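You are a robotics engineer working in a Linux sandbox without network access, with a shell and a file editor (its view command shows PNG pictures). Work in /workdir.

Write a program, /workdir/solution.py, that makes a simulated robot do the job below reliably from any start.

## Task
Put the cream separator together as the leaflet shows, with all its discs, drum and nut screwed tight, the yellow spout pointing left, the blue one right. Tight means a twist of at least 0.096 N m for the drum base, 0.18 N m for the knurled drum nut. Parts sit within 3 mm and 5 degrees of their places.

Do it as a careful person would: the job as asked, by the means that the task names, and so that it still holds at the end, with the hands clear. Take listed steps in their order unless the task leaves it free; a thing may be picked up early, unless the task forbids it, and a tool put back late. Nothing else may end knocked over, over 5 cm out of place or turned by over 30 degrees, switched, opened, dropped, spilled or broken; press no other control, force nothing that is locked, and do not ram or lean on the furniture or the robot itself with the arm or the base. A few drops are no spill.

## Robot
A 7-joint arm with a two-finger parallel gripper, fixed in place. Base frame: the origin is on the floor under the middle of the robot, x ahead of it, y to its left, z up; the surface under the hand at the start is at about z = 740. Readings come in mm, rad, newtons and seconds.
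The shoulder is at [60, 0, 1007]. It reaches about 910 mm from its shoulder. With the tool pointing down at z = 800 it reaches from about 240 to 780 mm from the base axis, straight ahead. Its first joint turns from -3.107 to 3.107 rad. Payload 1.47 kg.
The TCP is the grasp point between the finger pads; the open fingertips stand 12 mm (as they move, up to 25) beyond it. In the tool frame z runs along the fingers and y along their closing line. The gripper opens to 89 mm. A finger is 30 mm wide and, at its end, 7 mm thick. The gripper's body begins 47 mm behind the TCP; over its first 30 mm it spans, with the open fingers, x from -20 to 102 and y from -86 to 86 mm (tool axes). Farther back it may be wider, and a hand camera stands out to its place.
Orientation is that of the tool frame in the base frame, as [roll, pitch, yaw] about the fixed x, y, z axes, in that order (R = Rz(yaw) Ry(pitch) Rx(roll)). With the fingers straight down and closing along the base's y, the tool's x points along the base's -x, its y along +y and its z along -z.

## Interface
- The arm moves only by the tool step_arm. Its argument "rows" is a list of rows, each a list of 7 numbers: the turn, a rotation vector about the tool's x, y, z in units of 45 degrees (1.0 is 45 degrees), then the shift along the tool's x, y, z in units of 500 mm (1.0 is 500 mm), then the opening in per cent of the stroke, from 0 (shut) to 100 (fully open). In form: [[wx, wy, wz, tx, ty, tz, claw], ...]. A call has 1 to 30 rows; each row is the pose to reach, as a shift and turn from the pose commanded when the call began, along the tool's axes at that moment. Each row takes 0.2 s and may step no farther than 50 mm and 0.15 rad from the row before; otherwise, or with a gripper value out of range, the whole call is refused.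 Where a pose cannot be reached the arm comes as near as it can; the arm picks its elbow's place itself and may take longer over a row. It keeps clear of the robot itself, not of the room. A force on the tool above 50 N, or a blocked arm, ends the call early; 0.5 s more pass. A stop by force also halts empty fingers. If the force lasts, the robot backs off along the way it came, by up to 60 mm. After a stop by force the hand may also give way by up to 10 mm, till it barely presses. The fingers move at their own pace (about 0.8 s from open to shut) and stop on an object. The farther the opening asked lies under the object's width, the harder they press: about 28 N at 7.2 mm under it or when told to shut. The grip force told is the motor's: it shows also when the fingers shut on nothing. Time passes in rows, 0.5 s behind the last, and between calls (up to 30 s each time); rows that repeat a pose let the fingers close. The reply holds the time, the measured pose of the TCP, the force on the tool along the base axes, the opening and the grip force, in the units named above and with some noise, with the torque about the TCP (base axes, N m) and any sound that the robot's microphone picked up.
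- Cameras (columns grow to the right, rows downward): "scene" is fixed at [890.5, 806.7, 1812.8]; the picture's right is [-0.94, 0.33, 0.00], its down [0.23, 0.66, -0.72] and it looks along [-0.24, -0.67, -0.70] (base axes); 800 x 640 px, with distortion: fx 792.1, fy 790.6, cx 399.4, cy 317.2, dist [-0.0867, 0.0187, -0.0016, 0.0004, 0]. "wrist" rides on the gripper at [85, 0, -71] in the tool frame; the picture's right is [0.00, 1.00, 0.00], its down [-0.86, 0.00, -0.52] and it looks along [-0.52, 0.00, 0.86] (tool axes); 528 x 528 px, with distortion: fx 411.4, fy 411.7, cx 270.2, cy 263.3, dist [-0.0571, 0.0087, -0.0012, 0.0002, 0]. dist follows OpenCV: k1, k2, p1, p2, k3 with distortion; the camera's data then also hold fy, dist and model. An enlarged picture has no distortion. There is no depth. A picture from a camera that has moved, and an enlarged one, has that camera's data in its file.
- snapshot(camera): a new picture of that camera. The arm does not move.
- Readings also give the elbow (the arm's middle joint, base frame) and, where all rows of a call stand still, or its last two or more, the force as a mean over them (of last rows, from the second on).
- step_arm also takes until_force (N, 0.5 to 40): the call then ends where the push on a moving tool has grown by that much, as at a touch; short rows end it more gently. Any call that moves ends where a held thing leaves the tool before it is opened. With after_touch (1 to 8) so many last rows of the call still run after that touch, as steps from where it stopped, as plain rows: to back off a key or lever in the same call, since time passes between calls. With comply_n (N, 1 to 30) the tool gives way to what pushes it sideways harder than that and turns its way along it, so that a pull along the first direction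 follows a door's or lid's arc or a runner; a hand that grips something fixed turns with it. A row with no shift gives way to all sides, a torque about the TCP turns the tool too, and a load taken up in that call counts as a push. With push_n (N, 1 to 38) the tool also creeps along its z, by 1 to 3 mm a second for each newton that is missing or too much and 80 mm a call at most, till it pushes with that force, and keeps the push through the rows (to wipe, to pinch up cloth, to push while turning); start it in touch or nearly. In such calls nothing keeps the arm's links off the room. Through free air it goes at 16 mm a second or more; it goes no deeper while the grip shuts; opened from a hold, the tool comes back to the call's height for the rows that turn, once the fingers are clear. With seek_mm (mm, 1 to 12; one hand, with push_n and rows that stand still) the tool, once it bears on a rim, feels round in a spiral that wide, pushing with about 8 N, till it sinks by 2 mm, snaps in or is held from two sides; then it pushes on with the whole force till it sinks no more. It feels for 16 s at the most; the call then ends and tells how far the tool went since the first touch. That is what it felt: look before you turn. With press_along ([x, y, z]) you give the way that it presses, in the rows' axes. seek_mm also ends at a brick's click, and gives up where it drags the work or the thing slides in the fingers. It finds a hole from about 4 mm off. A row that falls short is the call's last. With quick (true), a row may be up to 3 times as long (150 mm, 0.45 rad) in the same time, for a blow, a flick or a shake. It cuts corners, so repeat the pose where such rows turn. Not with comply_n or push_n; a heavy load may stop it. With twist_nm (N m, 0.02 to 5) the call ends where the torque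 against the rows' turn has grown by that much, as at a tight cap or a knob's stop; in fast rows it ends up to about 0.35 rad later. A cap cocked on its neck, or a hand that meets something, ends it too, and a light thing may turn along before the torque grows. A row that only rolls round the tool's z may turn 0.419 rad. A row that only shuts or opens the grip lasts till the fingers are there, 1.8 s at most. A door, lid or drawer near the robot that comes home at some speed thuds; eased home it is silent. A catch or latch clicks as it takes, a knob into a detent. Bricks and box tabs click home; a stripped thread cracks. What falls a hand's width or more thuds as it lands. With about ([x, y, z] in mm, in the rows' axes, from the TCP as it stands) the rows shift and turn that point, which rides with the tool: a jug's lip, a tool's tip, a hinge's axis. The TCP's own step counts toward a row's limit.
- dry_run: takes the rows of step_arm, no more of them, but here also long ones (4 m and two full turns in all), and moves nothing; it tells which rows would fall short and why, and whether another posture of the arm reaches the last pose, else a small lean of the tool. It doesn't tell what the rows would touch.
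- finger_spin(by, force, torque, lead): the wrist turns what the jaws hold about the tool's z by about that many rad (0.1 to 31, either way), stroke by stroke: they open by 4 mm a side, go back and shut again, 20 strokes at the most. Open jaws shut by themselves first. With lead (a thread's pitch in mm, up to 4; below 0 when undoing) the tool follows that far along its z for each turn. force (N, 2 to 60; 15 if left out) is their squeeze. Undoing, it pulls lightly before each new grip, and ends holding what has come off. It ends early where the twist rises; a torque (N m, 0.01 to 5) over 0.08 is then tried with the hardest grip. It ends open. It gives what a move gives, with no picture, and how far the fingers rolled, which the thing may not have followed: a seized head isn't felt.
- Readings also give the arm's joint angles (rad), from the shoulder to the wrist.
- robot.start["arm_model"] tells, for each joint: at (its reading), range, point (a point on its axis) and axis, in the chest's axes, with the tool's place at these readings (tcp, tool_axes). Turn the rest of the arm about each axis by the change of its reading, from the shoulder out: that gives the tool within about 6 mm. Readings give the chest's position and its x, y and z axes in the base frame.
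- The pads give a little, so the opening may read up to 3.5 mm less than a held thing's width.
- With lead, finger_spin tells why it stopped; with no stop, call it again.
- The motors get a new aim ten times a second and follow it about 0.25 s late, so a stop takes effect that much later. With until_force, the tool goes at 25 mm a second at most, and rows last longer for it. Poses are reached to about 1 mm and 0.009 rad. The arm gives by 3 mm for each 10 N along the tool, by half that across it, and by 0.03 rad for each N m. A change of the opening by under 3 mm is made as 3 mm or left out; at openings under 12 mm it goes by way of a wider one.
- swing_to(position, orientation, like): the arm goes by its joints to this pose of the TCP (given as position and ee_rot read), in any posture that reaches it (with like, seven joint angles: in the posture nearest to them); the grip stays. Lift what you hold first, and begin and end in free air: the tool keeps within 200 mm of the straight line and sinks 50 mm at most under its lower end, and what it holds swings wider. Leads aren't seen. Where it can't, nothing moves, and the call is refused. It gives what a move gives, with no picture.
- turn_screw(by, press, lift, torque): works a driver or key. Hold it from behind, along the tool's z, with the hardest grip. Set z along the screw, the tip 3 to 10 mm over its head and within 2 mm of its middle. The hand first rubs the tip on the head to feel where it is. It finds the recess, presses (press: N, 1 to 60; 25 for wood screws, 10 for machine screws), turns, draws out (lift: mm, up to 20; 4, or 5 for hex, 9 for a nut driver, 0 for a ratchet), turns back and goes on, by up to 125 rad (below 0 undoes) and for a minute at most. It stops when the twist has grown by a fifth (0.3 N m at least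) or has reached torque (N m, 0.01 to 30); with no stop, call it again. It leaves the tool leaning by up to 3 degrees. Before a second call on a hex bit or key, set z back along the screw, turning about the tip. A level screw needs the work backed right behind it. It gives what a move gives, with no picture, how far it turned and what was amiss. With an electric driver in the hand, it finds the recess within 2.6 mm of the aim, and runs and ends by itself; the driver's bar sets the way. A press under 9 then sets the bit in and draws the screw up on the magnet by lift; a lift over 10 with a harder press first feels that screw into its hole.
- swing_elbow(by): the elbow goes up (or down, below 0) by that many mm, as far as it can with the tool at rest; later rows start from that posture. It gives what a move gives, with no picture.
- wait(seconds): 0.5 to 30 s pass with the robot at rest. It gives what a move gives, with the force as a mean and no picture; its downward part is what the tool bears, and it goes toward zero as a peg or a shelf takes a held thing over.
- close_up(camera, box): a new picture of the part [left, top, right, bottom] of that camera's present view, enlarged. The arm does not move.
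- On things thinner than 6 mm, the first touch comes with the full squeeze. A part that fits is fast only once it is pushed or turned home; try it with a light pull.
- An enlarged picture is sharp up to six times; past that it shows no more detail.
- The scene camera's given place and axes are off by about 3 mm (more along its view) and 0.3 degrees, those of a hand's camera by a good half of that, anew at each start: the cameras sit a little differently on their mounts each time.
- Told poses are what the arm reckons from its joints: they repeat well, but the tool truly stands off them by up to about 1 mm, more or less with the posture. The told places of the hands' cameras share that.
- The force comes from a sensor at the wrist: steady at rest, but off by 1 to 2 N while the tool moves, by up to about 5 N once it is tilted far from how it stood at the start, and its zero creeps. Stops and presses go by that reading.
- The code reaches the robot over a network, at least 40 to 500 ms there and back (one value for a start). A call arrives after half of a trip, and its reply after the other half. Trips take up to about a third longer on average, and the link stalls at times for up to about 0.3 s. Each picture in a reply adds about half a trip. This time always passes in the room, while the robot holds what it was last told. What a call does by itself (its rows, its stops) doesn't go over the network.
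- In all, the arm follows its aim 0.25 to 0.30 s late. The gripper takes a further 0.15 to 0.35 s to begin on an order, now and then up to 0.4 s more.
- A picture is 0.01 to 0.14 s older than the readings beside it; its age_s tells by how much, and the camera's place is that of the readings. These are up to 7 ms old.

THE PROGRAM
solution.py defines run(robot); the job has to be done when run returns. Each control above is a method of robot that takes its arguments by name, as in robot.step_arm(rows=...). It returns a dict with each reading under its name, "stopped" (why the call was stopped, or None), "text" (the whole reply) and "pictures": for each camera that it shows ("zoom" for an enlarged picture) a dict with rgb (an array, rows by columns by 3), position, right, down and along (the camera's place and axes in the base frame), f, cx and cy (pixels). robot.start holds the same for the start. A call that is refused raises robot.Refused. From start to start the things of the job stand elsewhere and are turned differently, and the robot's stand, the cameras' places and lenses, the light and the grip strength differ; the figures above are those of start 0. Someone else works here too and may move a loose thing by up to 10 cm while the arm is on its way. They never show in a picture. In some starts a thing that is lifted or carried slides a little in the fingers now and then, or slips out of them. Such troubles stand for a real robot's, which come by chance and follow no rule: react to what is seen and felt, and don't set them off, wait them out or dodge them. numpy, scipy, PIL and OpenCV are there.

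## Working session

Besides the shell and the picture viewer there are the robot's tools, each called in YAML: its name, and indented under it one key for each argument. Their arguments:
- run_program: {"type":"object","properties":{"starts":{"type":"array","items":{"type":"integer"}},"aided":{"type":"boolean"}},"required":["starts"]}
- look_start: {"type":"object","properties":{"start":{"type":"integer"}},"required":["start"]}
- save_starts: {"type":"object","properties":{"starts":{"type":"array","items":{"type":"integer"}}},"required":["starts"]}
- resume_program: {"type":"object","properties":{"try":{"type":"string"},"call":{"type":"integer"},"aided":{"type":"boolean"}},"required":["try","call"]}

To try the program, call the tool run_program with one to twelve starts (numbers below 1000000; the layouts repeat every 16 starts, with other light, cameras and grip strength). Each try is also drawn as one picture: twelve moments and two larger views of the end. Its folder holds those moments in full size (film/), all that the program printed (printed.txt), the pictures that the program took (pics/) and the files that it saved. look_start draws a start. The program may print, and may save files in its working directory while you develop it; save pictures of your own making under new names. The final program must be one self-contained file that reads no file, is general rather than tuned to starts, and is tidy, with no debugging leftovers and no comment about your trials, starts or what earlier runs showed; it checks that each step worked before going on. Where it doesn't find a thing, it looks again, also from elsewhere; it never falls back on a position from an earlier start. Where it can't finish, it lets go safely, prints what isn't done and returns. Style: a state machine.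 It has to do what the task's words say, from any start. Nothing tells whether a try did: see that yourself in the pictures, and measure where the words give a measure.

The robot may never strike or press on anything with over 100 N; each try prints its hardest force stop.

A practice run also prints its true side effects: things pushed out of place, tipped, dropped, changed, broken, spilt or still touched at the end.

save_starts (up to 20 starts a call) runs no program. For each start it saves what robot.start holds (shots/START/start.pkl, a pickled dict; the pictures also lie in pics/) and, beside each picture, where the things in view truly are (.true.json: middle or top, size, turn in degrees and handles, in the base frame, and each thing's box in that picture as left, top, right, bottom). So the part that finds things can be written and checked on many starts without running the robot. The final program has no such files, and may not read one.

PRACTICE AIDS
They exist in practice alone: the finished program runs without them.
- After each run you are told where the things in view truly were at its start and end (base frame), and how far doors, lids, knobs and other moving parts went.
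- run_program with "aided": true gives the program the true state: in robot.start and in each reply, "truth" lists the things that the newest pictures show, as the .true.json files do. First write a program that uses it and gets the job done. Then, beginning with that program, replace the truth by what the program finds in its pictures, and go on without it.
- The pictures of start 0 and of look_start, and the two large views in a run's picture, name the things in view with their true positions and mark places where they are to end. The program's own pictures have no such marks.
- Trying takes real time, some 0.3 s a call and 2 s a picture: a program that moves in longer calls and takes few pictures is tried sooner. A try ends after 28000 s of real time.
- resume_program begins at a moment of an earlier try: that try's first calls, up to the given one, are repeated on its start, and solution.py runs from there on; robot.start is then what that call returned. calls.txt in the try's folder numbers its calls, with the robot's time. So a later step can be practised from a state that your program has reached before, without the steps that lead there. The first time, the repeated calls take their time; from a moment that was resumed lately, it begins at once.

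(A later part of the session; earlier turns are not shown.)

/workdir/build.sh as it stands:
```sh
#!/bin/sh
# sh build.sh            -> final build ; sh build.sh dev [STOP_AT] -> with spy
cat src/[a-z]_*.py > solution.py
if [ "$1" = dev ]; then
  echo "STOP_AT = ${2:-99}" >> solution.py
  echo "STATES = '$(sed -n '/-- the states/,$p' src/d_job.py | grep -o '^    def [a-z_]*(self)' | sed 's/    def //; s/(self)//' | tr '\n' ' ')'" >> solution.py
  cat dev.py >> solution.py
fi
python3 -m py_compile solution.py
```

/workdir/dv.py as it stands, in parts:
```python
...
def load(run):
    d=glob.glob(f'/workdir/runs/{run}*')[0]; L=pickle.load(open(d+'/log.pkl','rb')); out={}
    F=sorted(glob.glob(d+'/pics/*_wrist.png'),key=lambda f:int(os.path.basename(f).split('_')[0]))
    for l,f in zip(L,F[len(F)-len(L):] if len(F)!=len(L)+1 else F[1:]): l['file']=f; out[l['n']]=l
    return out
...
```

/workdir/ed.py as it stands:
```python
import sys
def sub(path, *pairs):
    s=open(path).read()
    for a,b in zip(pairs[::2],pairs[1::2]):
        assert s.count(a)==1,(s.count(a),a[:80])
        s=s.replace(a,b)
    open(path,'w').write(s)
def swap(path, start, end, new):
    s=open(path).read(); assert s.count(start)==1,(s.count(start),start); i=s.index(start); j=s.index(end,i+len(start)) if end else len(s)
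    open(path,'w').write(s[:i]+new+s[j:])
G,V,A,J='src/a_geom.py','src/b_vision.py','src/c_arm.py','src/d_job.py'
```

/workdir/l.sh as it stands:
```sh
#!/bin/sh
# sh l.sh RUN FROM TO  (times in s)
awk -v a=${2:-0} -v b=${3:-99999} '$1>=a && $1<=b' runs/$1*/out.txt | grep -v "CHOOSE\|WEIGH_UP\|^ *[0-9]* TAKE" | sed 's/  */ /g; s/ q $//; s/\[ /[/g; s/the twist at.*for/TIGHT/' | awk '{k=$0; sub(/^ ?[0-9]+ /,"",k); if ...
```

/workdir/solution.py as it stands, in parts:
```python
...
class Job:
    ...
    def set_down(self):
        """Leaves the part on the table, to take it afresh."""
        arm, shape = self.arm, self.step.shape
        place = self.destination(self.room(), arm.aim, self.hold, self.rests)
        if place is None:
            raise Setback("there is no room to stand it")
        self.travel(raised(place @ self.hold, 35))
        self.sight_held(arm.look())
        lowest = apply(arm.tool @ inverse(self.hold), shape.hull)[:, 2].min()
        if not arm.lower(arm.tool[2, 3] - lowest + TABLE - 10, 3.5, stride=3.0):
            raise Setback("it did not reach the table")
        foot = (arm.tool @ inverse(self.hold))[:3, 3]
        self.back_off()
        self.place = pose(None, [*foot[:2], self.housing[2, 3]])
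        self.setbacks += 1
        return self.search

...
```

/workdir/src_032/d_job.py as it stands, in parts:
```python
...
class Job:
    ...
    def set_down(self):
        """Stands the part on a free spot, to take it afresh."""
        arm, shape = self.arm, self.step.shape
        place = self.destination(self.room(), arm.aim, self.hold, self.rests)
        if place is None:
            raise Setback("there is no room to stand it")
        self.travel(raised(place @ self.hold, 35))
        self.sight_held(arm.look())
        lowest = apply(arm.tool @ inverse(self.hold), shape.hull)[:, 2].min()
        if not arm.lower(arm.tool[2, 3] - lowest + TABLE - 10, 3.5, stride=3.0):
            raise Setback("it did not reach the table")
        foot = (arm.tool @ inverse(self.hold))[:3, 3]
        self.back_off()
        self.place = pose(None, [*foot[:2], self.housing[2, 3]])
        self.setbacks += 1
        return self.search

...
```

run_program:
  starts: [67,4,1,9]
  aided: true

```text
start 67: the program ran to its end; ended at 526 s after 401 calls; force stops 0; side effects: none; picture: runs/034_start67/film.png
truly, at the start (base frame, mm): rubber ring middle [390.0, -117.0, 752.0], turned -90.0 degrees; disc cone middle [380.0, 132.0, 773.0], turned 163.0 degrees; separator disc middle [333.0, 317.0, 752.0], turned 163.0 degrees; separator disc middle [332.0, 402.0, 752.0], turned 91.0 degrees; separator disc middle [376.0, 507.0, 752.0], turned 18.0 degrees; separator disc middle [499.0, 167.0, 752.0], turned -121.0 degrees; separator disc middle [435.0, 306.0, 752.0], turned 37.0 degrees; separator disc middle [500.0, 500.0, 752.0], turned 17.0 degrees; separator disc middle [553.0, 267.0, 752.0], turned -97.0 degrees; brass disc middle [540.0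, 384.0, 758.0], turned -93.0 degrees; drum cover middle [688.0, 80.0, 778.0], turned 163.0 degrees; milk spout middle [536.0, -246.0, 764.0], turned -87.0 degrees; cream spout middle [707.0, -234.0, 760.0], turned -92.0 degrees; float chamber middle [440.0, -473.0, 767.0], turned -163.0 degrees; float middle [357.0, -299.0, 754.0], turned -100.0 degrees; separator bowl middle [753.0, 320.0, 791.0], turned 43.0 degrees
truly, at the end (base frame, mm): rubber ring middle [389.0, -117.0, 752.0], turned -85.0 degrees; disc cone middle [380.0, 132.0, 773.0], turned 163.0 degrees; separator disc middle [333.0, 317.0, 752.0], turned 163.0 degrees; separator disc middle [332.0, 402.0, 752.0], turned 91.0 degrees; separator disc middle [376.0, 507.0, 752.0], turned 18.0 degrees; separator disc middle [585.0, 186.0, 752.0], turned -114.0 degrees; separator disc middle [435.0, 306.0, 752.0], turned 37.0 degrees; separator disc middle [500.0, 500.0, 752.0], turned 17.0 degrees; separator disc middle [552.0, 267.0, 752.0], turned -98.0 degrees; brass disc middle [540.0, 384.0, 758.0], turned -93.0 degrees; drum cover middle [688.0, 80.0, 778.0], turned 163.0 degrees; milk spout middle [537.0, -246.0, 764.0], turned -87.0 degrees; cream spout middle [707.0, -235.0, 760.0], turned -93.0 degrees; float chamber middle [440.0, -473.0, 767.0], turned -163.0 degrees; float middle [357.0, -299.0, 754.0], turned -100.0 degrees; separator bowl middle [753.0, 320.0, 791.0], turned 42.0 degrees
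steel disc: it is no longer where it was seen
Not done: yellow spout, drum base, disc cone, brass disc, bowl, blue spout, float chamber, float, drum cover, drum nut, steel disc, steel disc, steel disc, steel disc, steel disc, steel disc, steel disc, rubber ring, milk tap

start 4: the program ran to its end; ended at 516 s after 402 calls; force stops 0; side effects: none; picture: runs/034_start4/film.png
truly, at the start (base frame, mm): rubber ring middle [398.0, -85.0, 748.0], turned -107.0 degrees; disc cone middle [460.0, 228.0, 773.0], turned -121.0 degrees; separator disc middle [341.0, 343.0, 752.0], turned -87.0 degrees; separator disc middle [375.0, 485.0, 752.0], turned 67.0 degrees; separator disc middle [339.0, 630.0, 752.0], turned 55.0 degrees; separator disc middle [468.0, 349.0, 752.0], turned -99.0 degrees; separator disc middle [506.0, 444.0, 752.0], turned 41.0 degrees; separator disc middle [560.0, 593.0, 752.0], turned 117.0 degrees; separator disc middle [596.0, 320.0, 752.0], turned -102.0 degrees; brass disc middle [617.0, 495.0, 758.0], turned 80.0 degrees; drum cover middle [368.0, 72.0, 778.0], turned -42.0 degrees; milk spout middle [547.0, -159.0, 764.0], turned -90.0 degrees; cream spout middle [717.0, -184.0, 760.0], turned 102.0 degrees; float chamber middle [421.0, -389.0, 767.0], turned 145.0 degrees; float middle [332.0, -230.0, 754.0], turned -88.0 degrees; separator bowl middle [713.0, 146.0, 791.0], turned -97.0 degrees
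truly, at the end (base frame, mm): rubber ring middle [537.0, -470.0, 742.0], turned -17.0 degrees; disc cone middle [460.0, 228.0, 773.0], turned -121.0 degrees; separator disc middle [341.0, 343.0, 752.0], turned -87.0 degrees; separator disc middle [375.0, 485.0, 752.0], turned 67.0 degrees; separator disc middle [339.0, 630.0, 752.0], turned 55.0 degrees; separator disc middle [468.0, 349.0, 752.0], turned -99.0 degrees; separator disc middle [506.0, 444.0, 752.0], turned 41.0 degrees; separator disc middle [560.0, 593.0, 752.0], turned 117.0 degrees; separator disc middle [595.0, 320.0, 752.0], turned -101.0 degrees; brass disc middle [617.0, 495.0, 758.0], turned 80.0 degrees; drum cover middle [368.0, 72.0, 778.0], turned -42.0 degrees; milk spout middle [548.0, -159.0, 764.0], turned -90.0 degrees; cream spout middle [718.0, -184.0, 760.0], turned 102.0 degrees; float chamber middle [421.0, -389.0, 767.0], turned 145.0 degrees; float middle [332.0, -231.0, 754.0], turned -88.0 degrees; separator bowl middle [739.0, 82.0, 791.0], turned -97.0 degrees
bowl: it is no longer where it was seen
Not done: yellow spout, drum base, disc cone, brass disc, bowl, blue spout, float chamber, float, drum cover, drum nut, steel disc, steel disc, steel disc, steel disc, steel disc, steel disc, steel disc, rubber ring, milk tap

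start 1: the program ran to its end; ended at 516 s after 380 calls; force stops 0; side effects: none; picture: runs/034_start1/film.png
truly, at the start (base frame, mm): rubber ring middle [434.0, -336.0, 742.0], turned -125.0 degrees; disc cone middle [411.0, -51.0, 773.0], turned -145.0 degrees; separator disc middle [404.0, 158.0, 752.0], turned 126.0 degrees; separator disc middle [394.0, 264.0, 752.0], turned 68.0 degrees; separator disc middle [425.0, 409.0, 752.0], turned -179.0 degrees; separator disc middle [537.0, 161.0, 752.0], turned -92.0 degrees; separator disc middle [533.0, 268.0, 752.0], turned -76.0 degrees; separator disc middle [553.0, 412.0, 752.0], turned 146.0 degrees; separator disc middle [521.0, 33.0, 752.0], turned -114.0 degrees; brass disc middle [632.0, 221.0, 758.0], turned -173.0 degrees; drum cover middle [453.0, -154.0, 778.0], turned -92.0 degrees; milk spout middle [596.0, -335.0, 764.0], turned -100.0 degrees; cream spout middle [775.0, -336.0, 760.0], turned -96.0 degrees; float chamber middle [393.0, -581.0, 767.0], turned 108.0 degrees; float middle [540.0, -625.0, 754.0], turned 88.0 degrees; separator bowl middle [728.0, 60.0, 791.0], turned 1.0 degrees
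truly, at the end (base frame, mm): rubber ring middle [434.0, -336.0, 742.0], turned -124.0 degrees; disc cone middle [411.0, -51.0, 773.0], turned -145.0 degrees; separator disc middle [404.0, 158.0, 752.0], turned 126.0 degrees; separator disc middle [394.0, 264.0, 752.0], turned 68.0 degrees; separator disc middle [425.0, 409.0, 752.0], turned -179.0 degrees; separator disc middle [537.0, 161.0, 752.0], turned -92.0 degrees; separator disc middle [533.0, 268.0, 752.0], turned -76.0 degrees; separator disc middle [553.0, 412.0, 752.0], turned 146.0 degrees; separator disc middle [520.0, 33.0, 752.0], turned -115.0 degrees; brass disc middle [632.0, 221.0, 758.0], turned -173.0 degrees; drum cover middle [453.0, -154.0, 778.0], turned -92.0 degrees; milk spout middle [596.0, -336.0, 764.0], turned -100.0 degrees; cream spout middle [775.0, -335.0, 760.0], turned -96.0 degrees; separator bowl middle [728.0, 60.0, 791.0], turned 3.0 degrees; milk tap middle [649.0, -554.0, 805.0], turned -90.0 degrees; drum base middle [409.0, 50.0, 790.0], turned -85.0 degrees
Not done: yellow spout, drum base, disc cone, brass disc, bowl, blue spout, float chamber, float, drum cover, drum nut, steel disc, steel disc, steel disc, steel disc, steel disc, steel disc, steel disc, rubber ring, milk tap

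start 9: the program ran to its end; ended at 715 s after 494 calls; force stops 0; side effects: none; picture: runs/034_start9/film.png
truly, at the start (base frame, mm): rubber ring middle [349.0, -159.0, 748.0], turned -101.0 degrees; disc cone middle [624.0, 106.0, 773.0], turned -84.0 degrees; separator disc middle [411.0, 243.0, 752.0], turned -90.0 degrees; separator disc middle [347.0, 335.0, 752.0], turned -84.0 degrees; separator disc middle [348.0, 458.0, 752.0], turned 45.0 degrees; separator disc middle [530.0, 246.0, 752.0], turned -174.0 degrees; separator disc middle [460.0, 334.0, 752.0], turned -100.0 degrees; separator disc middle [516.0, 430.0, 752.0], turned -170.0 degrees; separator disc middle [622.0, 210.0, 752.0], turned -9.0 degrees; brass disc middle [637.0, 333.0, 758.0], turned 97.0 degrees; drum cover middle [387.0, -48.0, 778.0], turned 64.0 degrees; milk spout middle [537.0, -282.0, 764.0], turned -87.0 degrees; cream spout middle [709.0, -265.0, 760.0], turned -96.0 degrees; float chamber middle [444.0, -513.0, 767.0], turned 49.0 degrees; float middle [411.0, -364.0, 754.0], turned 66.0 degrees; separator bowl middle [845.0, 210.0, 791.0], turned 92.0 degrees
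truly, at the end (base frame, mm): rubber ring middle [336.0, -410.0, 742.0], turned 169.0 degrees; disc cone middle [624.0, 106.0, 773.0], turned -84.0 degrees; separator disc middle [411.0, 243.0, 752.0], turned -90.0 degrees; separator disc middle [347.0, 335.0, 752.0], turned -84.0 degrees; separator disc middle [348.0, 458.0, 752.0], turned 45.0 degrees; separator disc middle [530.0, 246.0, 752.0], turned -174.0 degrees; separator disc middle [460.0, 334.0, 752.0], turned -100.0 degrees; separator disc middle [516.0, 430.0, 752.0], turned -170.0 degrees; separator disc middle [620.0, 210.0, 752.0], turned -8.0 degrees; drum cover middle [387.0, -48.0, 778.0], turned 64.0 degrees; milk spout middle [538.0, -282.0, 764.0], turned -87.0 degrees; cream spout middle [709.0, -265.0, 760.0], turned -96.0 degrees; float chamber middle [448.0, -509.0, 767.0], turned 44.0 degrees; float middle [412.0, -363.0, 754.0], turned 66.0 degrees; separator bowl middle [849.0, 210.0, 791.0], turned 86.0 degrees; milk tap middle [598.0, -456.0, 805.0], turned -90.0 degrees
float chamber: stopped in row 6: the held thing left the tool; the commanded pose is now the measured one
float chamber: it is not in the fingers
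float chamber: stopped in row 6: the held thing left the tool; the commanded pose is now the measured one
float chamber: it is not in the fingers
drum nut: it is no longer where it was seen
Not done: yellow spout, drum base, disc cone, brass disc, bowl, blue spout, float chamber, float, drum cover, drum nut, steel disc, steel disc, steel disc, steel disc, steel disc, steel disc, steel disc, rubber ring, milk tap
```

```bash
cd /workdir && python3 - <<'EOF'
from ed import *
sub(J, '"""Stands the part on a free spot, to take it afresh."""', '"""Leaves the part on the table, to take it afresh."""')
EOF
sh build.sh && cp -r src src_035 && wc -l solution.py && grep -n "open(\|pickle\|truth\|TODO\|print(" solution.py; awk 'length>100' solution.py | wc -l; python3 -m pyflakes solution.py 2>&1 | head
```

```text
1969 solution.py
1316:                print(f"{self.step.shape.name}: {reason}")
1674:        print("The housing is not to be found.")
1887:        print(f"{shape.name}: it does not sit in its place")
1954:        print("Not done:", ", ".join(step.shape.name for step in self.steps))
1965:        print("The separator is put together.")
0
python3.13: No module named pyflakes
```

run_program:
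  starts: [71,72,73,74,75,76,77,78,79,80,81,82]

```text
start 71: the program ran to its end; ended at 1708 s after 752 calls; force stops 0; side effects: none; picture: runs/035_start71/film.png
truly, at the start (base frame, mm): rubber ring middle [370.0, -116.0, 752.0], turned -92.0 degrees; disc cone middle [378.0, 90.0, 773.0], turned -90.0 degrees; separator disc middle [343.0, 268.0, 752.0], turned -88.0 degrees; separator disc middle [325.0, 370.0, 752.0], turned 23.0 degrees; separator disc middle [349.0, 502.0, 752.0], turned -95.0 degrees; separator disc middle [455.0, 284.0, 752.0], turned -87.0 degrees; separator disc middle [442.0, 414.0, 752.0], turned 165.0 degrees; separator disc middle [605.0, 580.0, 752.0], turned 34.0 degrees; separator disc middle [563.0, 182.0, 752.0], turned -163.0 degrees; brass disc middle [557.0, 403.0, 758.0], turned 167.0 degrees; drum cover middle [353.0, -5.0, 778.0], turned 153.0 degrees; milk spout middle [529.0, -179.0, 764.0], turned -108.0 degrees; cream spout middle [729.0, -121.0, 760.0], turned 101.0 degrees; float chamber middle [361.0, -508.0, 767.0], turned 86.0 degrees; float middle [393.0, -351.0, 754.0], turned -86.0 degrees; separator bowl middle [762.0, 289.0, 791.0], turned 73.0 degrees
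truly, at the end (base frame, mm): milk spout middle [548.0, 0.0, 869.0], turned -90.0 degrees; cream spout middle [548.0, 80.0, 907.0], turned 91.0 degrees; float chamber middle [549.0, 40.0, 948.0], turned 146.0 degrees; separator bowl middle [550.0, 40.0, 1019.0], turned 72.0 degrees; milk tap middle [550.0, 40.0, 1036.0], turned -60.0 degrees
brass disc: stopped in row 6: the held thing left the tool; the commanded pose is now the measured one
brass disc: it is not in the fingers
yellow spout: it is no longer where it was seen
The separator is put together.

start 72: the program ran to its end; ended at 325 s after 178 calls; force stops 0; side effects: none; picture: runs/035_start72/film.png
truly, at the start (base frame, mm): rubber ring middle [376.0, -73.0, 752.0], turned -92.0 degrees; disc cone middle [369.0, 250.0, 773.0], turned 3.0 degrees; separator disc middle [369.0, 356.0, 752.0], turned -90.0 degrees; separator disc middle [346.0, 486.0, 752.0], turned -128.0 degrees; separator disc middle [343.0, 634.0, 752.0], turned -126.0 degrees; separator disc middle [452.0, 323.0, 752.0], turned -82.0 degrees; separator disc middle [451.0, 419.0, 752.0], turned -95.0 degrees; separator disc middle [478.0, 577.0, 752.0], turned 27.0 degrees; separator disc middle [581.0, 338.0, 752.0], turned -71.0 degrees; brass disc middle [648.0, 468.0, 758.0], turned 56.0 degrees; drum cover middle [357.0, 38.0, 778.0], turned -27.0 degrees; milk spout middle [524.0, -172.0, 764.0], turned -89.0 degrees; cream spout middle [709.0, -137.0, 760.0], turned -104.0 degrees; float chamber middle [423.0, -422.0, 767.0], turned 167.0 degrees; float middle [400.0, -242.0, 754.0], turned -177.0 degrees; separator bowl middle [742.0, 300.0, 791.0], turned -92.0 degrees
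truly, at the end (base frame, mm): rubber ring middle [376.0, -73.0, 752.0], turned -92.0 degrees; disc cone middle [369.0, 250.0, 773.0], turned 3.0 degrees; separator disc middle [369.0, 356.0, 752.0], turned -90.0 degrees; separator disc middle [346.0, 486.0, 752.0], turned -128.0 degrees; separator disc middle [343.0, 634.0, 752.0], turned -126.0 degrees; separator disc middle [452.0, 323.0, 752.0], turned -82.0 degrees; separator disc middle [451.0, 419.0, 752.0], turned -95.0 degrees; separator disc middle [581.0, 338.0, 752.0], turned -71.0 degrees; brass disc middle [648.0, 468.0, 758.0], turned 56.0 degrees; drum cover middle [357.0, 38.0, 778.0], turned -27.0 degrees; milk spout middle [524.0, -172.0, 764.0], turned -89.0 degrees; cream spout middle [709.0, -137.0, 760.0], turned -104.0 degrees; float chamber middle [423.0, -422.0, 767.0], turned 167.0 degrees; float middle [400.0, -242.0, 754.0], turned -177.0 degrees; separator bowl middle [742.0, 300.0, 791.0], turned -92.0 degrees; milk tap middle [598.0, -355.0, 805.0], turned -90.0 degrees
drum base: there is no room to stand it
drum base: there is no room to stand it
drum base: there is no room to stand it
drum base: there is no room to stand it
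drum base: there is no room to stand it
drum base: there is no room to stand it
drum base: there is no room to stand it
drum base: there is no room to stand it
drum base: there is no room to stand it
drum base: there is no room to stand it
drum base: there is no room to stand it
drum base: there is no room to stand it
drum base: there is no room to stand it
drum base: there is no room to stand it
Not done: drum base, rubber ring, disc cone, steel disc, steel disc, steel disc, steel disc, steel disc, steel disc, steel disc, brass disc, drum cover, drum nut, blue spout, yellow spout, float chamber, float, bowl, milk tap

start 73: the simulator could not run this start; take another

start 74: the simulator could not run this start; take another

start 75: the program ran to its end; ended at 1598 s after 711 calls; force stops 0; side effects: none; picture: runs/035_start75/film.png
truly, at the start (base frame, mm): rubber ring middle [357.0, -44.0, 742.0], turned -121.0 degrees; disc cone middle [449.0, 153.0, 773.0], turned -70.0 degrees; separator disc middle [343.0, 276.0, 752.0], turned -71.0 degrees; separator disc middle [358.0, 392.0, 752.0], turned 22.0 degrees; separator disc middle [431.0, 594.0, 752.0], turned -24.0 degrees; separator disc middle [544.0, 175.0, 752.0], turned -100.0 degrees; separator disc middle [459.0, 278.0, 752.0], turned -95.0 degrees; separator disc middle [465.0, 395.0, 752.0], turned -2.0 degrees; separator disc middle [546.0, 264.0, 752.0], turned -100.0 degrees; brass disc middle [575.0, 436.0, 758.0], turned -40.0 degrees; drum cover middle [674.0, 95.0, 778.0], turned 77.0 degrees; milk spout middle [526.0, -206.0, 764.0], turned -99.0 degrees; cream spout middle [699.0, -192.0, 760.0], turned -95.0 degrees; float chamber middle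 [402.0, -458.0, 767.0], turned 72.0 degrees; float middle [351.0, 68.0, 754.0], turned -151.0 degrees; separator bowl middle [776.0, 350.0, 791.0], turned 138.0 degrees
truly, at the end (base frame, mm): milk spout middle [547.0, 1.0, 869.0], turned -90.0 degrees; cream spout middle [548.0, 80.0, 907.0], turned 90.0 degrees; float chamber middle [548.0, 40.0, 948.0], turned 132.0 degrees; separator bowl middle [547.0, 41.0, 1019.0], turned 153.0 degrees; milk tap middle [547.0, 40.0, 1036.0], turned -60.0 degrees
The separator is put together.

start 76: the program ran to its end; ended at 1487 s after 738 calls; force stops 0; side effects: none; picture: runs/035_start76/film.png
truly, at the start (base frame, mm): rubber ring middle [315.0, -162.0, 752.0], turned -90.0 degrees; disc cone middle [426.0, 135.0, 773.0], turned -51.0 degrees; separator disc middle [294.0, 253.0, 752.0], turned 137.0 degrees; separator disc middle [294.0, 404.0, 752.0], turned 145.0 degrees; separator disc middle [366.0, 575.0, 752.0], turned 106.0 degrees; separator disc middle [394.0, 250.0, 752.0], turned 13.0 degrees; separator disc middle [397.0, 380.0, 752.0], turned 1.0 degrees; separator disc middle [486.0, 506.0, 752.0], turned 7.0 degrees; separator disc middle [492.0, 227.0, 752.0], turned -95.0 degrees; brass disc middle [512.0, 339.0, 758.0], turned 0.0 degrees; drum cover middle [369.0, -46.0, 778.0], turned 24.0 degrees; milk spout middle [498.0, -297.0, 764.0], turned -91.0 degrees; cream spout middle [669.0, -281.0, 760.0], turned -91.0 degrees; float chamber middle [385.0, -512.0, 767.0], turned -69.0 degrees; float middle [335.0, -318.0, 754.0], turned -91.0 degrees; separator bowl middle [705.0, 311.0, 791.0], turned -58.0 degrees
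truly, at the end (base frame, mm): milk spout middle [498.0, -50.0, 869.0], turned -90.0 degrees; cream spout middle [498.0, 29.0, 907.0], turned 90.0 degrees; float chamber middle [499.0, -11.0, 948.0], turned -10.0 degrees; separator bowl middle [499.0, -10.0, 1019.0], turned -87.0 degrees; milk tap middle [499.0, -11.0, 1036.0], turned -45.0 degrees
The separator is put together.

start 77: the program ran to its end; ended at 1530 s after 744 calls; force stops 0; side effects: none; picture: runs/035_start77/film.png
truly, at the start (base frame, mm): rubber ring middle [292.0, -167.0, 747.0], turned -95.0 degrees; disc cone middle [528.0, 115.0, 773.0], turned -76.0 degrees; separator disc middle [312.0, 161.0, 752.0], turned -30.0 degrees; separator disc middle [319.0, 350.0, 752.0], turned -173.0 degrees; separator disc middle [300.0, 487.0, 752.0], turned 43.0 degrees; separator disc middle [415.0, 237.0, 752.0], turned -61.0 degrees; separator disc middle [490.0, 367.0, 752.0], turned -1.0 degrees; separator disc middle [474.0, 454.0, 752.0], turned -105.0 degrees; separator disc middle [606.0, 281.0, 752.0], turned -9.0 degrees; brass disc middle [582.0, 431.0, 758.0], turned -128.0 degrees; drum cover middle [291.0, -63.0, 778.0], turned -90.0 degrees; milk spout middle [505.0, -255.0, 764.0], turned 75.0 degrees; cream spout middle [685.0, -188.0, 760.0], turned -90.0 degrees; float chamber middle [432.0, -477.0, 767.0], turned 99.0 degrees; float middle [280.0, -473.0, 754.0], turned -70.0 degrees; separator bowl middle [791.0, 267.0, 791.0], turned -162.0 degrees
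truly, at the end (base frame, mm): milk spout middle [499.0, -51.0, 869.0], turned -90.0 degrees; cream spout middle [497.0, 30.0, 907.0], turned 91.0 degrees; float chamber middle [498.0, -10.0, 948.0], turned 145.0 degrees; separator bowl middle [497.0, -10.0, 1019.0], turned 138.0 degrees; milk tap middle [498.0, -9.0, 1036.0], turned -45.0 degrees
The separator is put together.

start 78: the simulator could not run this start; take another

start 79: the program ran to its end; ended at 1815 s after 820 calls; force stops 0; side effects: none; picture: runs/035_start79/film.png
truly, at the start (base frame, mm): rubber ring middle [344.0, -172.0, 751.0], turned -88.0 degrees; disc cone middle [519.0, 112.0, 773.0], turned -89.0 degrees; separator disc middle [305.0, 208.0, 752.0], turned -154.0 degrees; separator disc middle [275.0, 325.0, 752.0], turned 134.0 degrees; separator disc middle [327.0, 447.0, 752.0], turned -18.0 degrees; separator disc middle [446.0, 217.0, 752.0], turned -12.0 degrees; separator disc middle [371.0, 333.0, 752.0], turned -99.0 degrees; separator disc middle [533.0, 466.0, 752.0], turned -147.0 degrees; separator disc middle [542.0, 203.0, 752.0], turned 74.0 degrees; brass disc middle [588.0, 361.0, 758.0], turned -122.0 degrees; drum cover middle [334.0, -59.0, 778.0], turned 22.0 degrees; milk spout middle [488.0, -228.0, 764.0], turned -82.0 degrees; cream spout middle [679.0, -229.0, 760.0], turned -94.0 degrees; float chamber middle [434.0, -461.0, 767.0], turned 97.0 degrees; float middle [257.0, -301.0, 754.0], turned -140.0 degrees; separator bowl middle [797.0, 229.0, 791.0], turned 49.0 degrees
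truly, at the end (base frame, mm): milk spout middle [498.0, -50.0, 869.0], turned -90.0 degrees; cream spout middle [498.0, 29.0, 907.0], turned 90.0 degrees; float chamber middle [498.0, -10.0, 948.0], turned 150.0 degrees; separator bowl middle [499.0, -10.0, 1019.0], turned 4.0 degrees; milk tap middle [499.0, -10.0, 1036.0], turned -45.0 degrees
rubber ring: stopped in row 6: the held thing left the tool; the commanded pose is now the measured one
rubber ring: it is not in the fingers
disc cone: it is no longer where it was seen
float chamber: stopped in row 6: the held thing left the tool; the commanded pose is now the measured one
float chamber: it is not in the fingers
The separator is put together.

start 80: the program ran to its end; ended at 1663 s after 829 calls; force stops 0; side effects: none; picture: runs/035_start80/film.png
truly, at the start (base frame, mm): rubber ring middle [193.0, -267.0, 752.0], turned -135.0 degrees; disc cone middle [331.0, -177.0, 773.0], turned -128.0 degrees; separator disc middle [456.0, 42.0, 752.0], turned -145.0 degrees; separator disc middle [536.0, 87.0, 752.0], turned -138.0 degrees; separator disc middle [670.0, 223.0, 752.0], turned -102.0 degrees; separator disc middle [485.0, -184.0, 752.0], turned -97.0 degrees; separator disc middle [687.0, 18.0, 752.0], turned -36.0 degrees; separator disc middle [814.0, 75.0, 752.0], turned -81.0 degrees; separator disc middle [557.0, -59.0, 752.0], turned 8.0 degrees; brass disc middle [829.0, -69.0, 758.0], turned -132.0 degrees; drum cover middle [546.0, -385.0, 778.0], turned 102.0 degrees; milk spout middle [246.0, -440.0, 764.0], turned -139.0 degrees; cream spout middle [407.0, -558.0, 760.0], turned -148.0 degrees; float chamber middle [-7.0, -539.0, 767.0], turned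 -7.0 degrees; float middle [51.0, -396.0, 754.0], turned -148.0 degrees; separator bowl middle [785.0, -238.0, 791.0], turned 44.0 degrees
truly, at the end (base frame, mm): milk spout middle [387.0, -317.0, 869.0], turned -135.0 degrees; cream spout middle [444.0, -260.0, 907.0], turned 45.0 degrees; float chamber middle [416.0, -289.0, 948.0], turned 53.0 degrees; separator bowl middle [415.0, -289.0, 1019.0], turned 22.0 degrees; milk tap middle [416.0, -289.0, 1036.0], turned -90.0 degrees
drum base: stopped in row 5: the held thing left the tool; the commanded pose is now the measured one
drum base: it is not in the fingers
drum cover: it is no longer where it was seen
bowl: stopped in row 12: the held thing left the tool; the commanded pose is now the measured one
bowl: it is not in the fingers
The separator is put together.

start 81: the program ran to its end; ended at 1439 s after 737 calls; force stops 0; side effects: none; picture: runs/035_start81/film.png
truly, at the start (base frame, mm): rubber ring middle [434.0, -336.0, 742.0], turned -125.0 degrees; disc cone middle [411.0, -51.0, 773.0], turned -145.0 degrees; separator disc middle [404.0, 158.0, 752.0], turned 126.0 degrees; separator disc middle [394.0, 264.0, 752.0], turned 68.0 degrees; separator disc middle [425.0, 408.0, 752.0], turned -179.0 degrees; separator disc middle [537.0, 161.0, 752.0], turned -92.0 degrees; separator disc middle [533.0, 268.0, 752.0], turned -76.0 degrees; separator disc middle [553.0, 412.0, 752.0], turned 146.0 degrees; separator disc middle [521.0, 33.0, 752.0], turned -115.0 degrees; brass disc middle [632.0, 220.0, 758.0], turned -173.0 degrees; drum cover middle [452.0, -154.0, 778.0], turned -92.0 degrees; milk spout middle [596.0, -335.0, 764.0], turned -100.0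 degrees; cream spout middle [775.0, -336.0, 760.0], turned -96.0 degrees; float chamber middle [393.0, -581.0, 767.0], turned 108.0 degrees; float middle [539.0, -625.0, 754.0], turned 88.0 degrees; separator bowl middle [728.0, 60.0, 791.0], turned 1.0 degrees
truly, at the end (base frame, mm): milk spout middle [598.0, -150.0, 869.0], turned -90.0 degrees; cream spout middle [597.0, -71.0, 907.0], turned 90.0 degrees; float chamber middle [598.0, -111.0, 948.0], turned 153.0 degrees; separator bowl middle [598.0, -111.0, 1019.0], turned -12.0 degrees; milk tap middle [598.0, -111.0, 1036.0], turned -74.0 degrees
float: it does not sit in its place
milk tap: stopped in row 5: the held thing left the tool; the commanded pose is now the measured one
milk tap: it is not in the fingers
The separator is put together.

start 82: the simulator could not run this start; take another
```

```bash
cd /workdir; ls runs/035_start72 runs/035_start72/pics | head -70; cut -c1-170 runs/035_start72/calls.txt | sed -n '40,110p'; ls runs | tail -14
```

```text
runs/035_start72:
calls.txt
film
film.png
pics
printed.txt
solution.py

runs/035_start72/pics:
000_scene.json
000_scene.png
000_wrist.json
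000_wrist.png
006_wrist.json
006_wrist.png
011_wrist.json
011_wrist.png
015_wrist.json
015_wrist.png
020_wrist.json
020_wrist.png
025_wrist.json
025_wrist.png
030_wrist.json
030_wrist.png
037_wrist.json
037_wrist.png
042_wrist.json
042_wrist.png
046_wrist.json
046_wrist.png
051_wrist.json
051_wrist.png
056_wrist.json
056_wrist.png
061_wrist.json
061_wrist.png
066_wrist.json
066_wrist.png
079_wrist.json
079_wrist.png
085_wrist.json
085_wrist.png
091_wrist.json
091_wrist.png
096_wrist.json
096_wrist.png
101_wrist.json
101_wrist.png
110_wrist.json
110_wrist.png
114_wrist.json
114_wrist.png
120_wrist.json
120_wrist.png
124_wrist.json
124_wrist.png
129_wrist.json
129_wrist.png
134_wrist.json
134_wrist.png
138_wrist.json
138_wrist.png
143_wrist.json
143_wrist.png
153_wrist.json
153_wrist.png
157_wrist.json
157_wrist.png
162_wrist.json
40 56.6 s step_arm
41 57.7 s wait
42 57.9 s snapshot
43 58.3 s dry_run
44 61.4 s step_arm
45 62.6 s wait
46 62.7 s snapshot
47 63.2 s dry_run
48 66.1 s step_arm
49 67.2 s wait
50 67.4 s snapshot
51 67.8 s dry_run
52 71.3 s step_arm
53 72.5 s wait
54 72.7 s snapshot
55 73.1 s dry_run
56 79.2 s step_arm
57 80.7 s step_arm
58 83.5 s step_arm
59 85.5 s step_arm
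60 85.6 s dry_run
61 87.6 s dry_run
62 93.9 s step_arm
63 96.1 s wait
64 96.5 s snapshot
65 97.5 s dry_run
66 99.5 s dry_run
67 103.3 s step_arm
68 104.7 s wait
69 105.0 s snapshot
70 107.2 s step_arm
71 111.0 s step_arm
72 113.2 s wait
73 113.5 s snapshot
74 115.9 s step_arm
75 118.1 s step_arm
76 120.2 s wait
77 120.5 s snapshot
78 123.5 s dry_run
79 129.2 s step_arm
80 131.8 s wait
81 132.1 s snapshot
82 136.2 s step_arm
83 139.7 s step_arm
84 141.8 s step_arm
85 142.3 s dry_run
86 146.2 s step_arm
87 148.9 s wait
88 149.2 s snapshot
89 149.8 s dry_run
90 152.3 s step_arm
91 153.7 s wait
92 154.1 s snapshot
93 159.9 s dry_run
94 163.9 s step_arm
95 166.0 s wait
96 166.3 s snapshot
97 167.0 s dry_run
98 170.2 s step_arm
99 171.5 s wait
100 171.9 s snapshot
101 172.5 s dry_run
102 176.3 s step_arm
103 177.7 s wait
104 178.1 s snapshot
105 178.7 s dry_run
106 181.9 s step_arm
107 184.2 s wait
108 184.5 s snapshot
109 185.2 s dry_run
110 188.2 s step_arm
034_start67
034_start9
035_start71
035_start72
035_start73
035_start74
035_start75
035_start76
035_start77
035_start78
035_start79
035_start80
035_start81
035_start82
```

View /workdir/runs/035_start72/film.png

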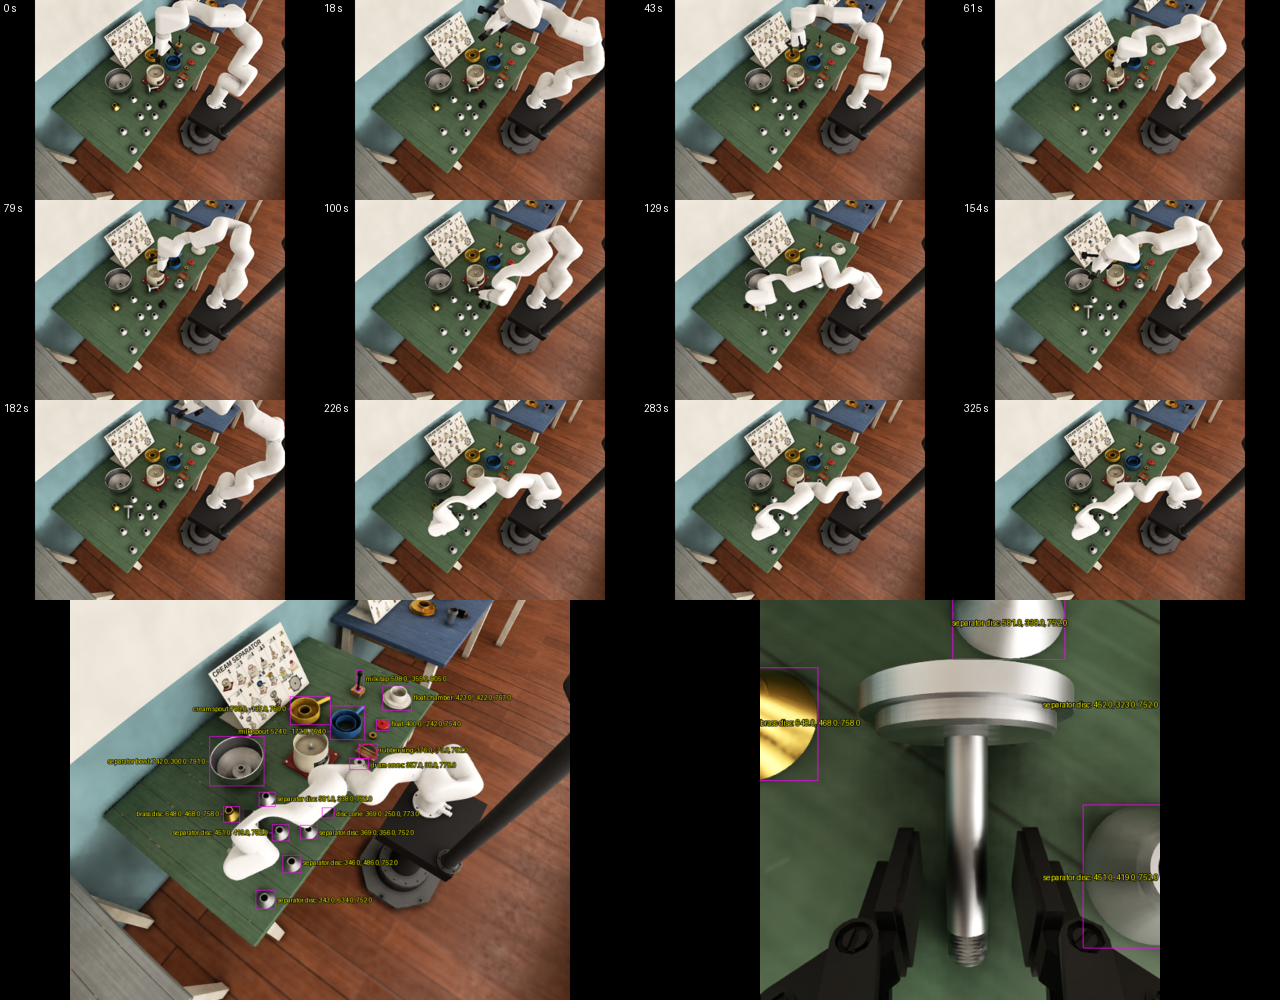

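```bash
cd /workdir && sh build.sh dev 1 && cat t17.py | head -60; cat dv.py; ls runs/035_start73 runs/035_start82; cat runs/035_start73/printed.txt; tail -3 runs/035_start73/calls.txt
```

```text
exec(open('dv.py').read())
class Fake:
    class Refused(Exception): pass
    def __init__(s,n): s.start=pickle.load(open(f'shots/{n}/start.pkl','rb'))
    def dry_run(s,rows): return {}
def job_at(run,n):
    L=load(run); l=L[n]; j=Job(Fake(int(run.split('start')[1])%16)); j.stack=things_of(l,'stack'); j.loose=things_of(l,'loose'); j.steps=STEPS[l['step']:]
    j.place,j.hold,j.held=l['place'],l['hold'],l['held']; j.overview=[view_of(dict(x,corr=l['corr'])) for x in list(L.values())[:6]]
    j.arm.mount=l['mount']; v=view_of(l); j.arm.tool=j.arm.aim=j.arm.goal=v.tool; j.arm.joints=l['q']; j.arm.gap=l['gap']; j.take_stock([]); return j,v
import pickle,glob,os,sys,time
for f in sorted(glob.glob('/workdir/src/[a-z]_*.py')): exec(compile(open(f).read(),f,'exec'))
np.set_printoptions(precision=2,suppress=True,linewidth=170)
MOUNT=pose(np.c_[[0,1,0],[-0.856,0,-0.517],[-0.517,0,0.856]],[85,0,-70.5])
def mount_of(l): return inverse(pose(l['R'],l['p']))@camera_pose(l['pic'])
def draw(view,things,others=(),scale=1,base=None):
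    im=view.image[:,:,::-1].astype('u1') if base is None else base
    im=cv2.resize(im,None,fx=scale,fy=scale,interpolation=cv2.INTER_CUBIC)
    for sh,pl in things:
        _,px,n,_=view.outline(sh,pl,others)
        if len(px)==0: continue
        o,s=view.edge_offsets(px,n,2.0)
        for p,a,b in zip(px,o,s):
            cv2.circle(im,tuple((((p+.5)*scale-.5)*8).astype(int)),8,(0,255,0) if b*ramp(abs(a),1.8,.9)>.4 else (255,0,255),-1,cv2.LINE_AA,3)
    return im
def tile(ims,cols,path='v/a.png'):
    h=max(i.shape[0] for i in ims); w=max(i.shape[1] for i in ims); out=np.zeros((h*((len(ims)+cols-1)//cols),w*cols,3),'u1')
    for k,i in enumerate(ims): out[k//cols*h:k//cols*h+i.shape[0],k%cols*w:k%cols*w+i.shape[1]]=i
    cv2.imwrite(path,out)
NAMES={'rubber ring':RING,'disc cone':CONE,'separator disc':DISC,'brass disc':BRASS,'drum cover':COVER,'milk spout':BLUE,'cream spout':YELLOW,'float chamber':CHAMBER,'float':FLOAT,'separator bowl':BOWL,'milk tap':TAP,'drum base':BASE,'knurled drum nut':NUT}
def true_xy(t):
    c=np.array(t['centre'][:2],float)
    if 'spout' in t['name']: c-=40*level(np.radians(t['yaw']))[:2]
    return c
import json
from PIL import Image
SH={s.name:s for s in [HOUSING,*NAMES.values()]}
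def load(run):
    d=glob.glob(f'/workdir/runs/{run}*')[0]; L=pickle.load(open(d+'/log.pkl','rb')); out={}
    F=sorted(glob.glob(d+'/pics/*_wrist.png'),key=lambda f:int(os.path.basename(f).split('_')[0]))
    for l,f in zip(L,F[len(F)-len(L):] if len(F)!=len(L)+1 else F[1:]): l['file']=f; out[l['n']]=l
    return out
def view_of(l):
    f=l['file']
    return View(dict(l['pic'],rgb=np.array(Image.open(f).convert('RGB'))),l.get('tool',camera_pose(l['pic'])@inverse(l['mount'])),l['mount'],l['corr'],l['gap'])
def things_of(l,key): return [(SH[n],p) for n,p in l[key]]
def part_of(l,v):
    st=STEPS[min(l['step'],18)]
    if l['state']=='check': return st.shape,l['stack'][0][1]@pose(rot((st.yaw or 0)*UP),st.seat*UP)
    return st.shape,(v.tool@inverse(l['hold']) if l['held'] else l['place'])
runs/035_start73:
pics
printed.txt
solution.py

runs/035_start82:
pics
printed.txt
solution.pytail: cannot open 'runs/035_start73/calls.txt' for reading: No such file or directory
```

run_program:
  starts: [72]
  aided: true

```text
start 72: the program ran to its end; ended at 359 s after 160 calls; force stops 0; side effects: none; picture: runs/036_start72/film.png
truly, at the start (base frame, mm): rubber ring middle [376.0, -73.0, 752.0], turned -92.0 degrees; disc cone middle [369.0, 250.0, 773.0], turned 3.0 degrees; separator disc middle [369.0, 356.0, 752.0], turned -90.0 degrees; separator disc middle [346.0, 486.0, 752.0], turned -128.0 degrees; separator disc middle [343.0, 634.0, 752.0], turned -126.0 degrees; separator disc middle [452.0, 323.0, 752.0], turned -82.0 degrees; separator disc middle [451.0, 419.0, 752.0], turned -95.0 degrees; separator disc middle [478.0, 577.0, 752.0], turned 27.0 degrees; separator disc middle [581.0, 338.0, 752.0], turned -71.0 degrees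; brass disc middle [648.0, 468.0, 758.0], turned 56.0 degrees; drum cover middle [357.0, 38.0, 778.0], turned -27.0 degrees; milk spout middle [524.0, -172.0, 764.0], turned -89.0 degrees; cream spout middle [709.0, -137.0, 760.0], turned -104.0 degrees; float chamber middle [423.0, -422.0, 767.0], turned 167.0 degrees; float middle [400.0, -242.0, 754.0], turned -177.0 degrees; separator bowl middle [742.0, 300.0, 791.0], turned -92.0 degrees
truly, at the end (base frame, mm): rubber ring middle [376.0, -73.0, 752.0], turned -92.0 degrees; disc cone middle [369.0, 250.0, 773.0], turned 3.0 degrees; separator disc middle [369.0, 356.0, 752.0], turned -90.0 degrees; separator disc middle [346.0, 486.0, 752.0], turned -128.0 degrees; separator disc middle [343.0, 634.0, 752.0], turned -126.0 degrees; separator disc middle [452.0, 323.0, 752.0], turned -82.0 degrees; separator disc middle [451.0, 419.0, 752.0], turned -95.0 degrees; separator disc middle [478.0, 577.0, 752.0], turned 27.0 degrees; separator disc middle [581.0, 338.0, 752.0], turned -71.0 degrees; brass disc middle [648.0, 468.0, 758.0], turned 56.0 degrees; drum cover middle [357.0, 38.0, 778.0], turned -27.0 degrees; milk spout middle [524.0, -172.0, 764.0], turned -89.0 degrees; cream spout middle [709.0, -137.0, 760.0], turned -104.0 degrees; float chamber middle [423.0, -422.0, 767.0], turned 167.0 degrees; float middle [400.0, -242.0, 754.0], turned -177.0 degrees; separator bowl middle [742.0, 300.0, 791.0], turned -92.0 degrees
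```

```bash
cd /workdir && sh l.sh 036_start72 80 300 130; for k in 085 091 153 157 162; do python3 -c "
import json;d=json.load(open('runs/035_start72/pics/${k}_wrist.json'));print('$k',d['position'],d['along'])"; done; ls runs/035_start72/pics | tail -36 | grep png | tr '\n' ' '
```

```text
 84 lower TOUCH z 876.5 F [-0.1 0. 0.4]
 86 calib rim 851.3 [-1.6 1.4 3.6] [2.6 -0.1 0.6] housing [547.7 90.1 739.9] yaw -0.1
 86 stock 19 of 19
 86 COUNT_PARTS drum base #59
 86 APPROACH drum base #59
 86 plan r 496 swivel 2.06 tilt -0.80
 124 fit #64 base s0.49 v1.00 d[-2.3 0. 0.8] lean 102.7 rot 1.1 
 124 fit #64 base s0.72 v1.00 d[-0.5 -2.2 2.1] lean 102.0 rot 0.4 
 129 fit #68 base s0.80 v0.96 d[-0.7 0.1 0.6] lean 101.8 rot 0.7 
 134 lower free z 38.4 F [0.5 0. -1.7]
 135 fit #72 base s0.78 v0.94 d[-0.4 0.5 -0.1] lean 102.3 rot 0.6 
 137 grip (0.0,) 14.8
 140 fit #76 base s0.72 v0.80 d[0.1 0.1 -0.6] lean 102.0 rot 0.7 
 140 SET_DOWN drum base #76
 149 fit #80 base s0.86 v0.81 d[0. -0.3 -0.7] lean 108.7 rot 0.1 
 153 lower TOUCH z 36.5 F [-0.1 -0.3 -2.3]
 155 grip (36,) 36.1
 157 SEARCH drum base #83
 166 stock 19 of 19
 166 APPROACH drum base #91
 166 plan r 669 swivel -1.51 tilt 0.79
 178 fit #96 base s0.59 v1.00 d[-0.4 -2.1 0.2] lean 107.8 rot 0.6 
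 178 fit #96 base s0.63 v1.00 d[-1.2 -2.4 1.1] lean 107.8 rot 0.2 
 182 fit #100 base s0.67 v1.00 d[0. 0.4 0.7] lean 108.1 rot 0.3 
 189 lower free z 37.5 F [-0.1 -0.3 -1.4]
 190 fit #104 base s0.74 v1.00 d[0.1 0.1 -0.9] lean 107.9 rot 0.3 
 192 grip (0.0,) 15.6
 195 fit #108 base s0.79 v0.78 d[0. 0.1 -0.7] lean 108.0 rot 0.1 
 195 SET_DOWN drum base #108
 209 fit #113 base s0.84 v0.78 d[0.2 -0. 0. ] lean 14.4 rot 0.2 
 213 lower TOUCH z 8.9 F [0.7 0.1 -2. ]
 215 grip (36,) 36.5
 216 SEARCH drum base #116
 228 stock 19 of 19
 228 APPROACH drum base #124
 228 plan r 673 swivel 0.05 tilt 0.00
 235 fit #129 base s0.85 v1.00 d[-1. -0.9 0.2] lean 0.2 rot 0.0 
 239 fit #133 base s0.84 v1.00 d[-0.4 -0.3 -0.2] lean 0.2 rot 0.0 
 243 lower free z -0.8 F [0.2 0.3 -0.1]
 244 fit #137 base s0.80 v1.00 d[0.2 -0.1 -0.2] lean 0.2 rot 0.0 
 246 grip (0.0,) 16.0
 249 fit #141 base s0.80 v0.78 d[-0.1 0.1 -0.2] lean 0.2 rot 0.0 
 249 PUT_ON drum base #141
 256 fit #145 base s0.79 v0.78 d[-0. 0. -0.] lean 0.2 rot 0.0 
 256 fit #145 housing s0.79 v0.75 d[-0.3 0. -0.7] lean 0.0 rot 0.0 
 256 stack shift [-0.3 0. -0.7]
 259 lower free z 107.7 F [0.3 0.2 -2. ]
 262 lower TOUCH z 94.1 F [0.7 0.1 -1.7]
 262 SCREW drum base #149
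 264 grip (26.2,) 26.2
085 [418.5, 286.9, 847.0] [0.8325, -0.5087, -0.2193]
091 [418.1, 283.8, 790.8] [0.8324, -0.5109, -0.2145]
153 [518.3, 468.9, 962.4] [0.1469, -0.1904, -0.9706]
157 [519.5, 466.4, 962.2] [0.1399, -0.185, -0.9727]
162 [519.6, 467.8, 882.6] [0.1361, -0.1978, -0.9708]
143_wrist.png 153_wrist.png 157_wrist.png 162_wrist.png 166_wrist.png 169_wrist.png 173_wrist.png 176_wrist.png 180_wrist.png 183_wrist.png 186_wrist.png 190_wrist.png 193_wrist.png 196_wrist.png 200_wrist.png 203_wrist.png 206_wrist.png 210_wrist.png 
```

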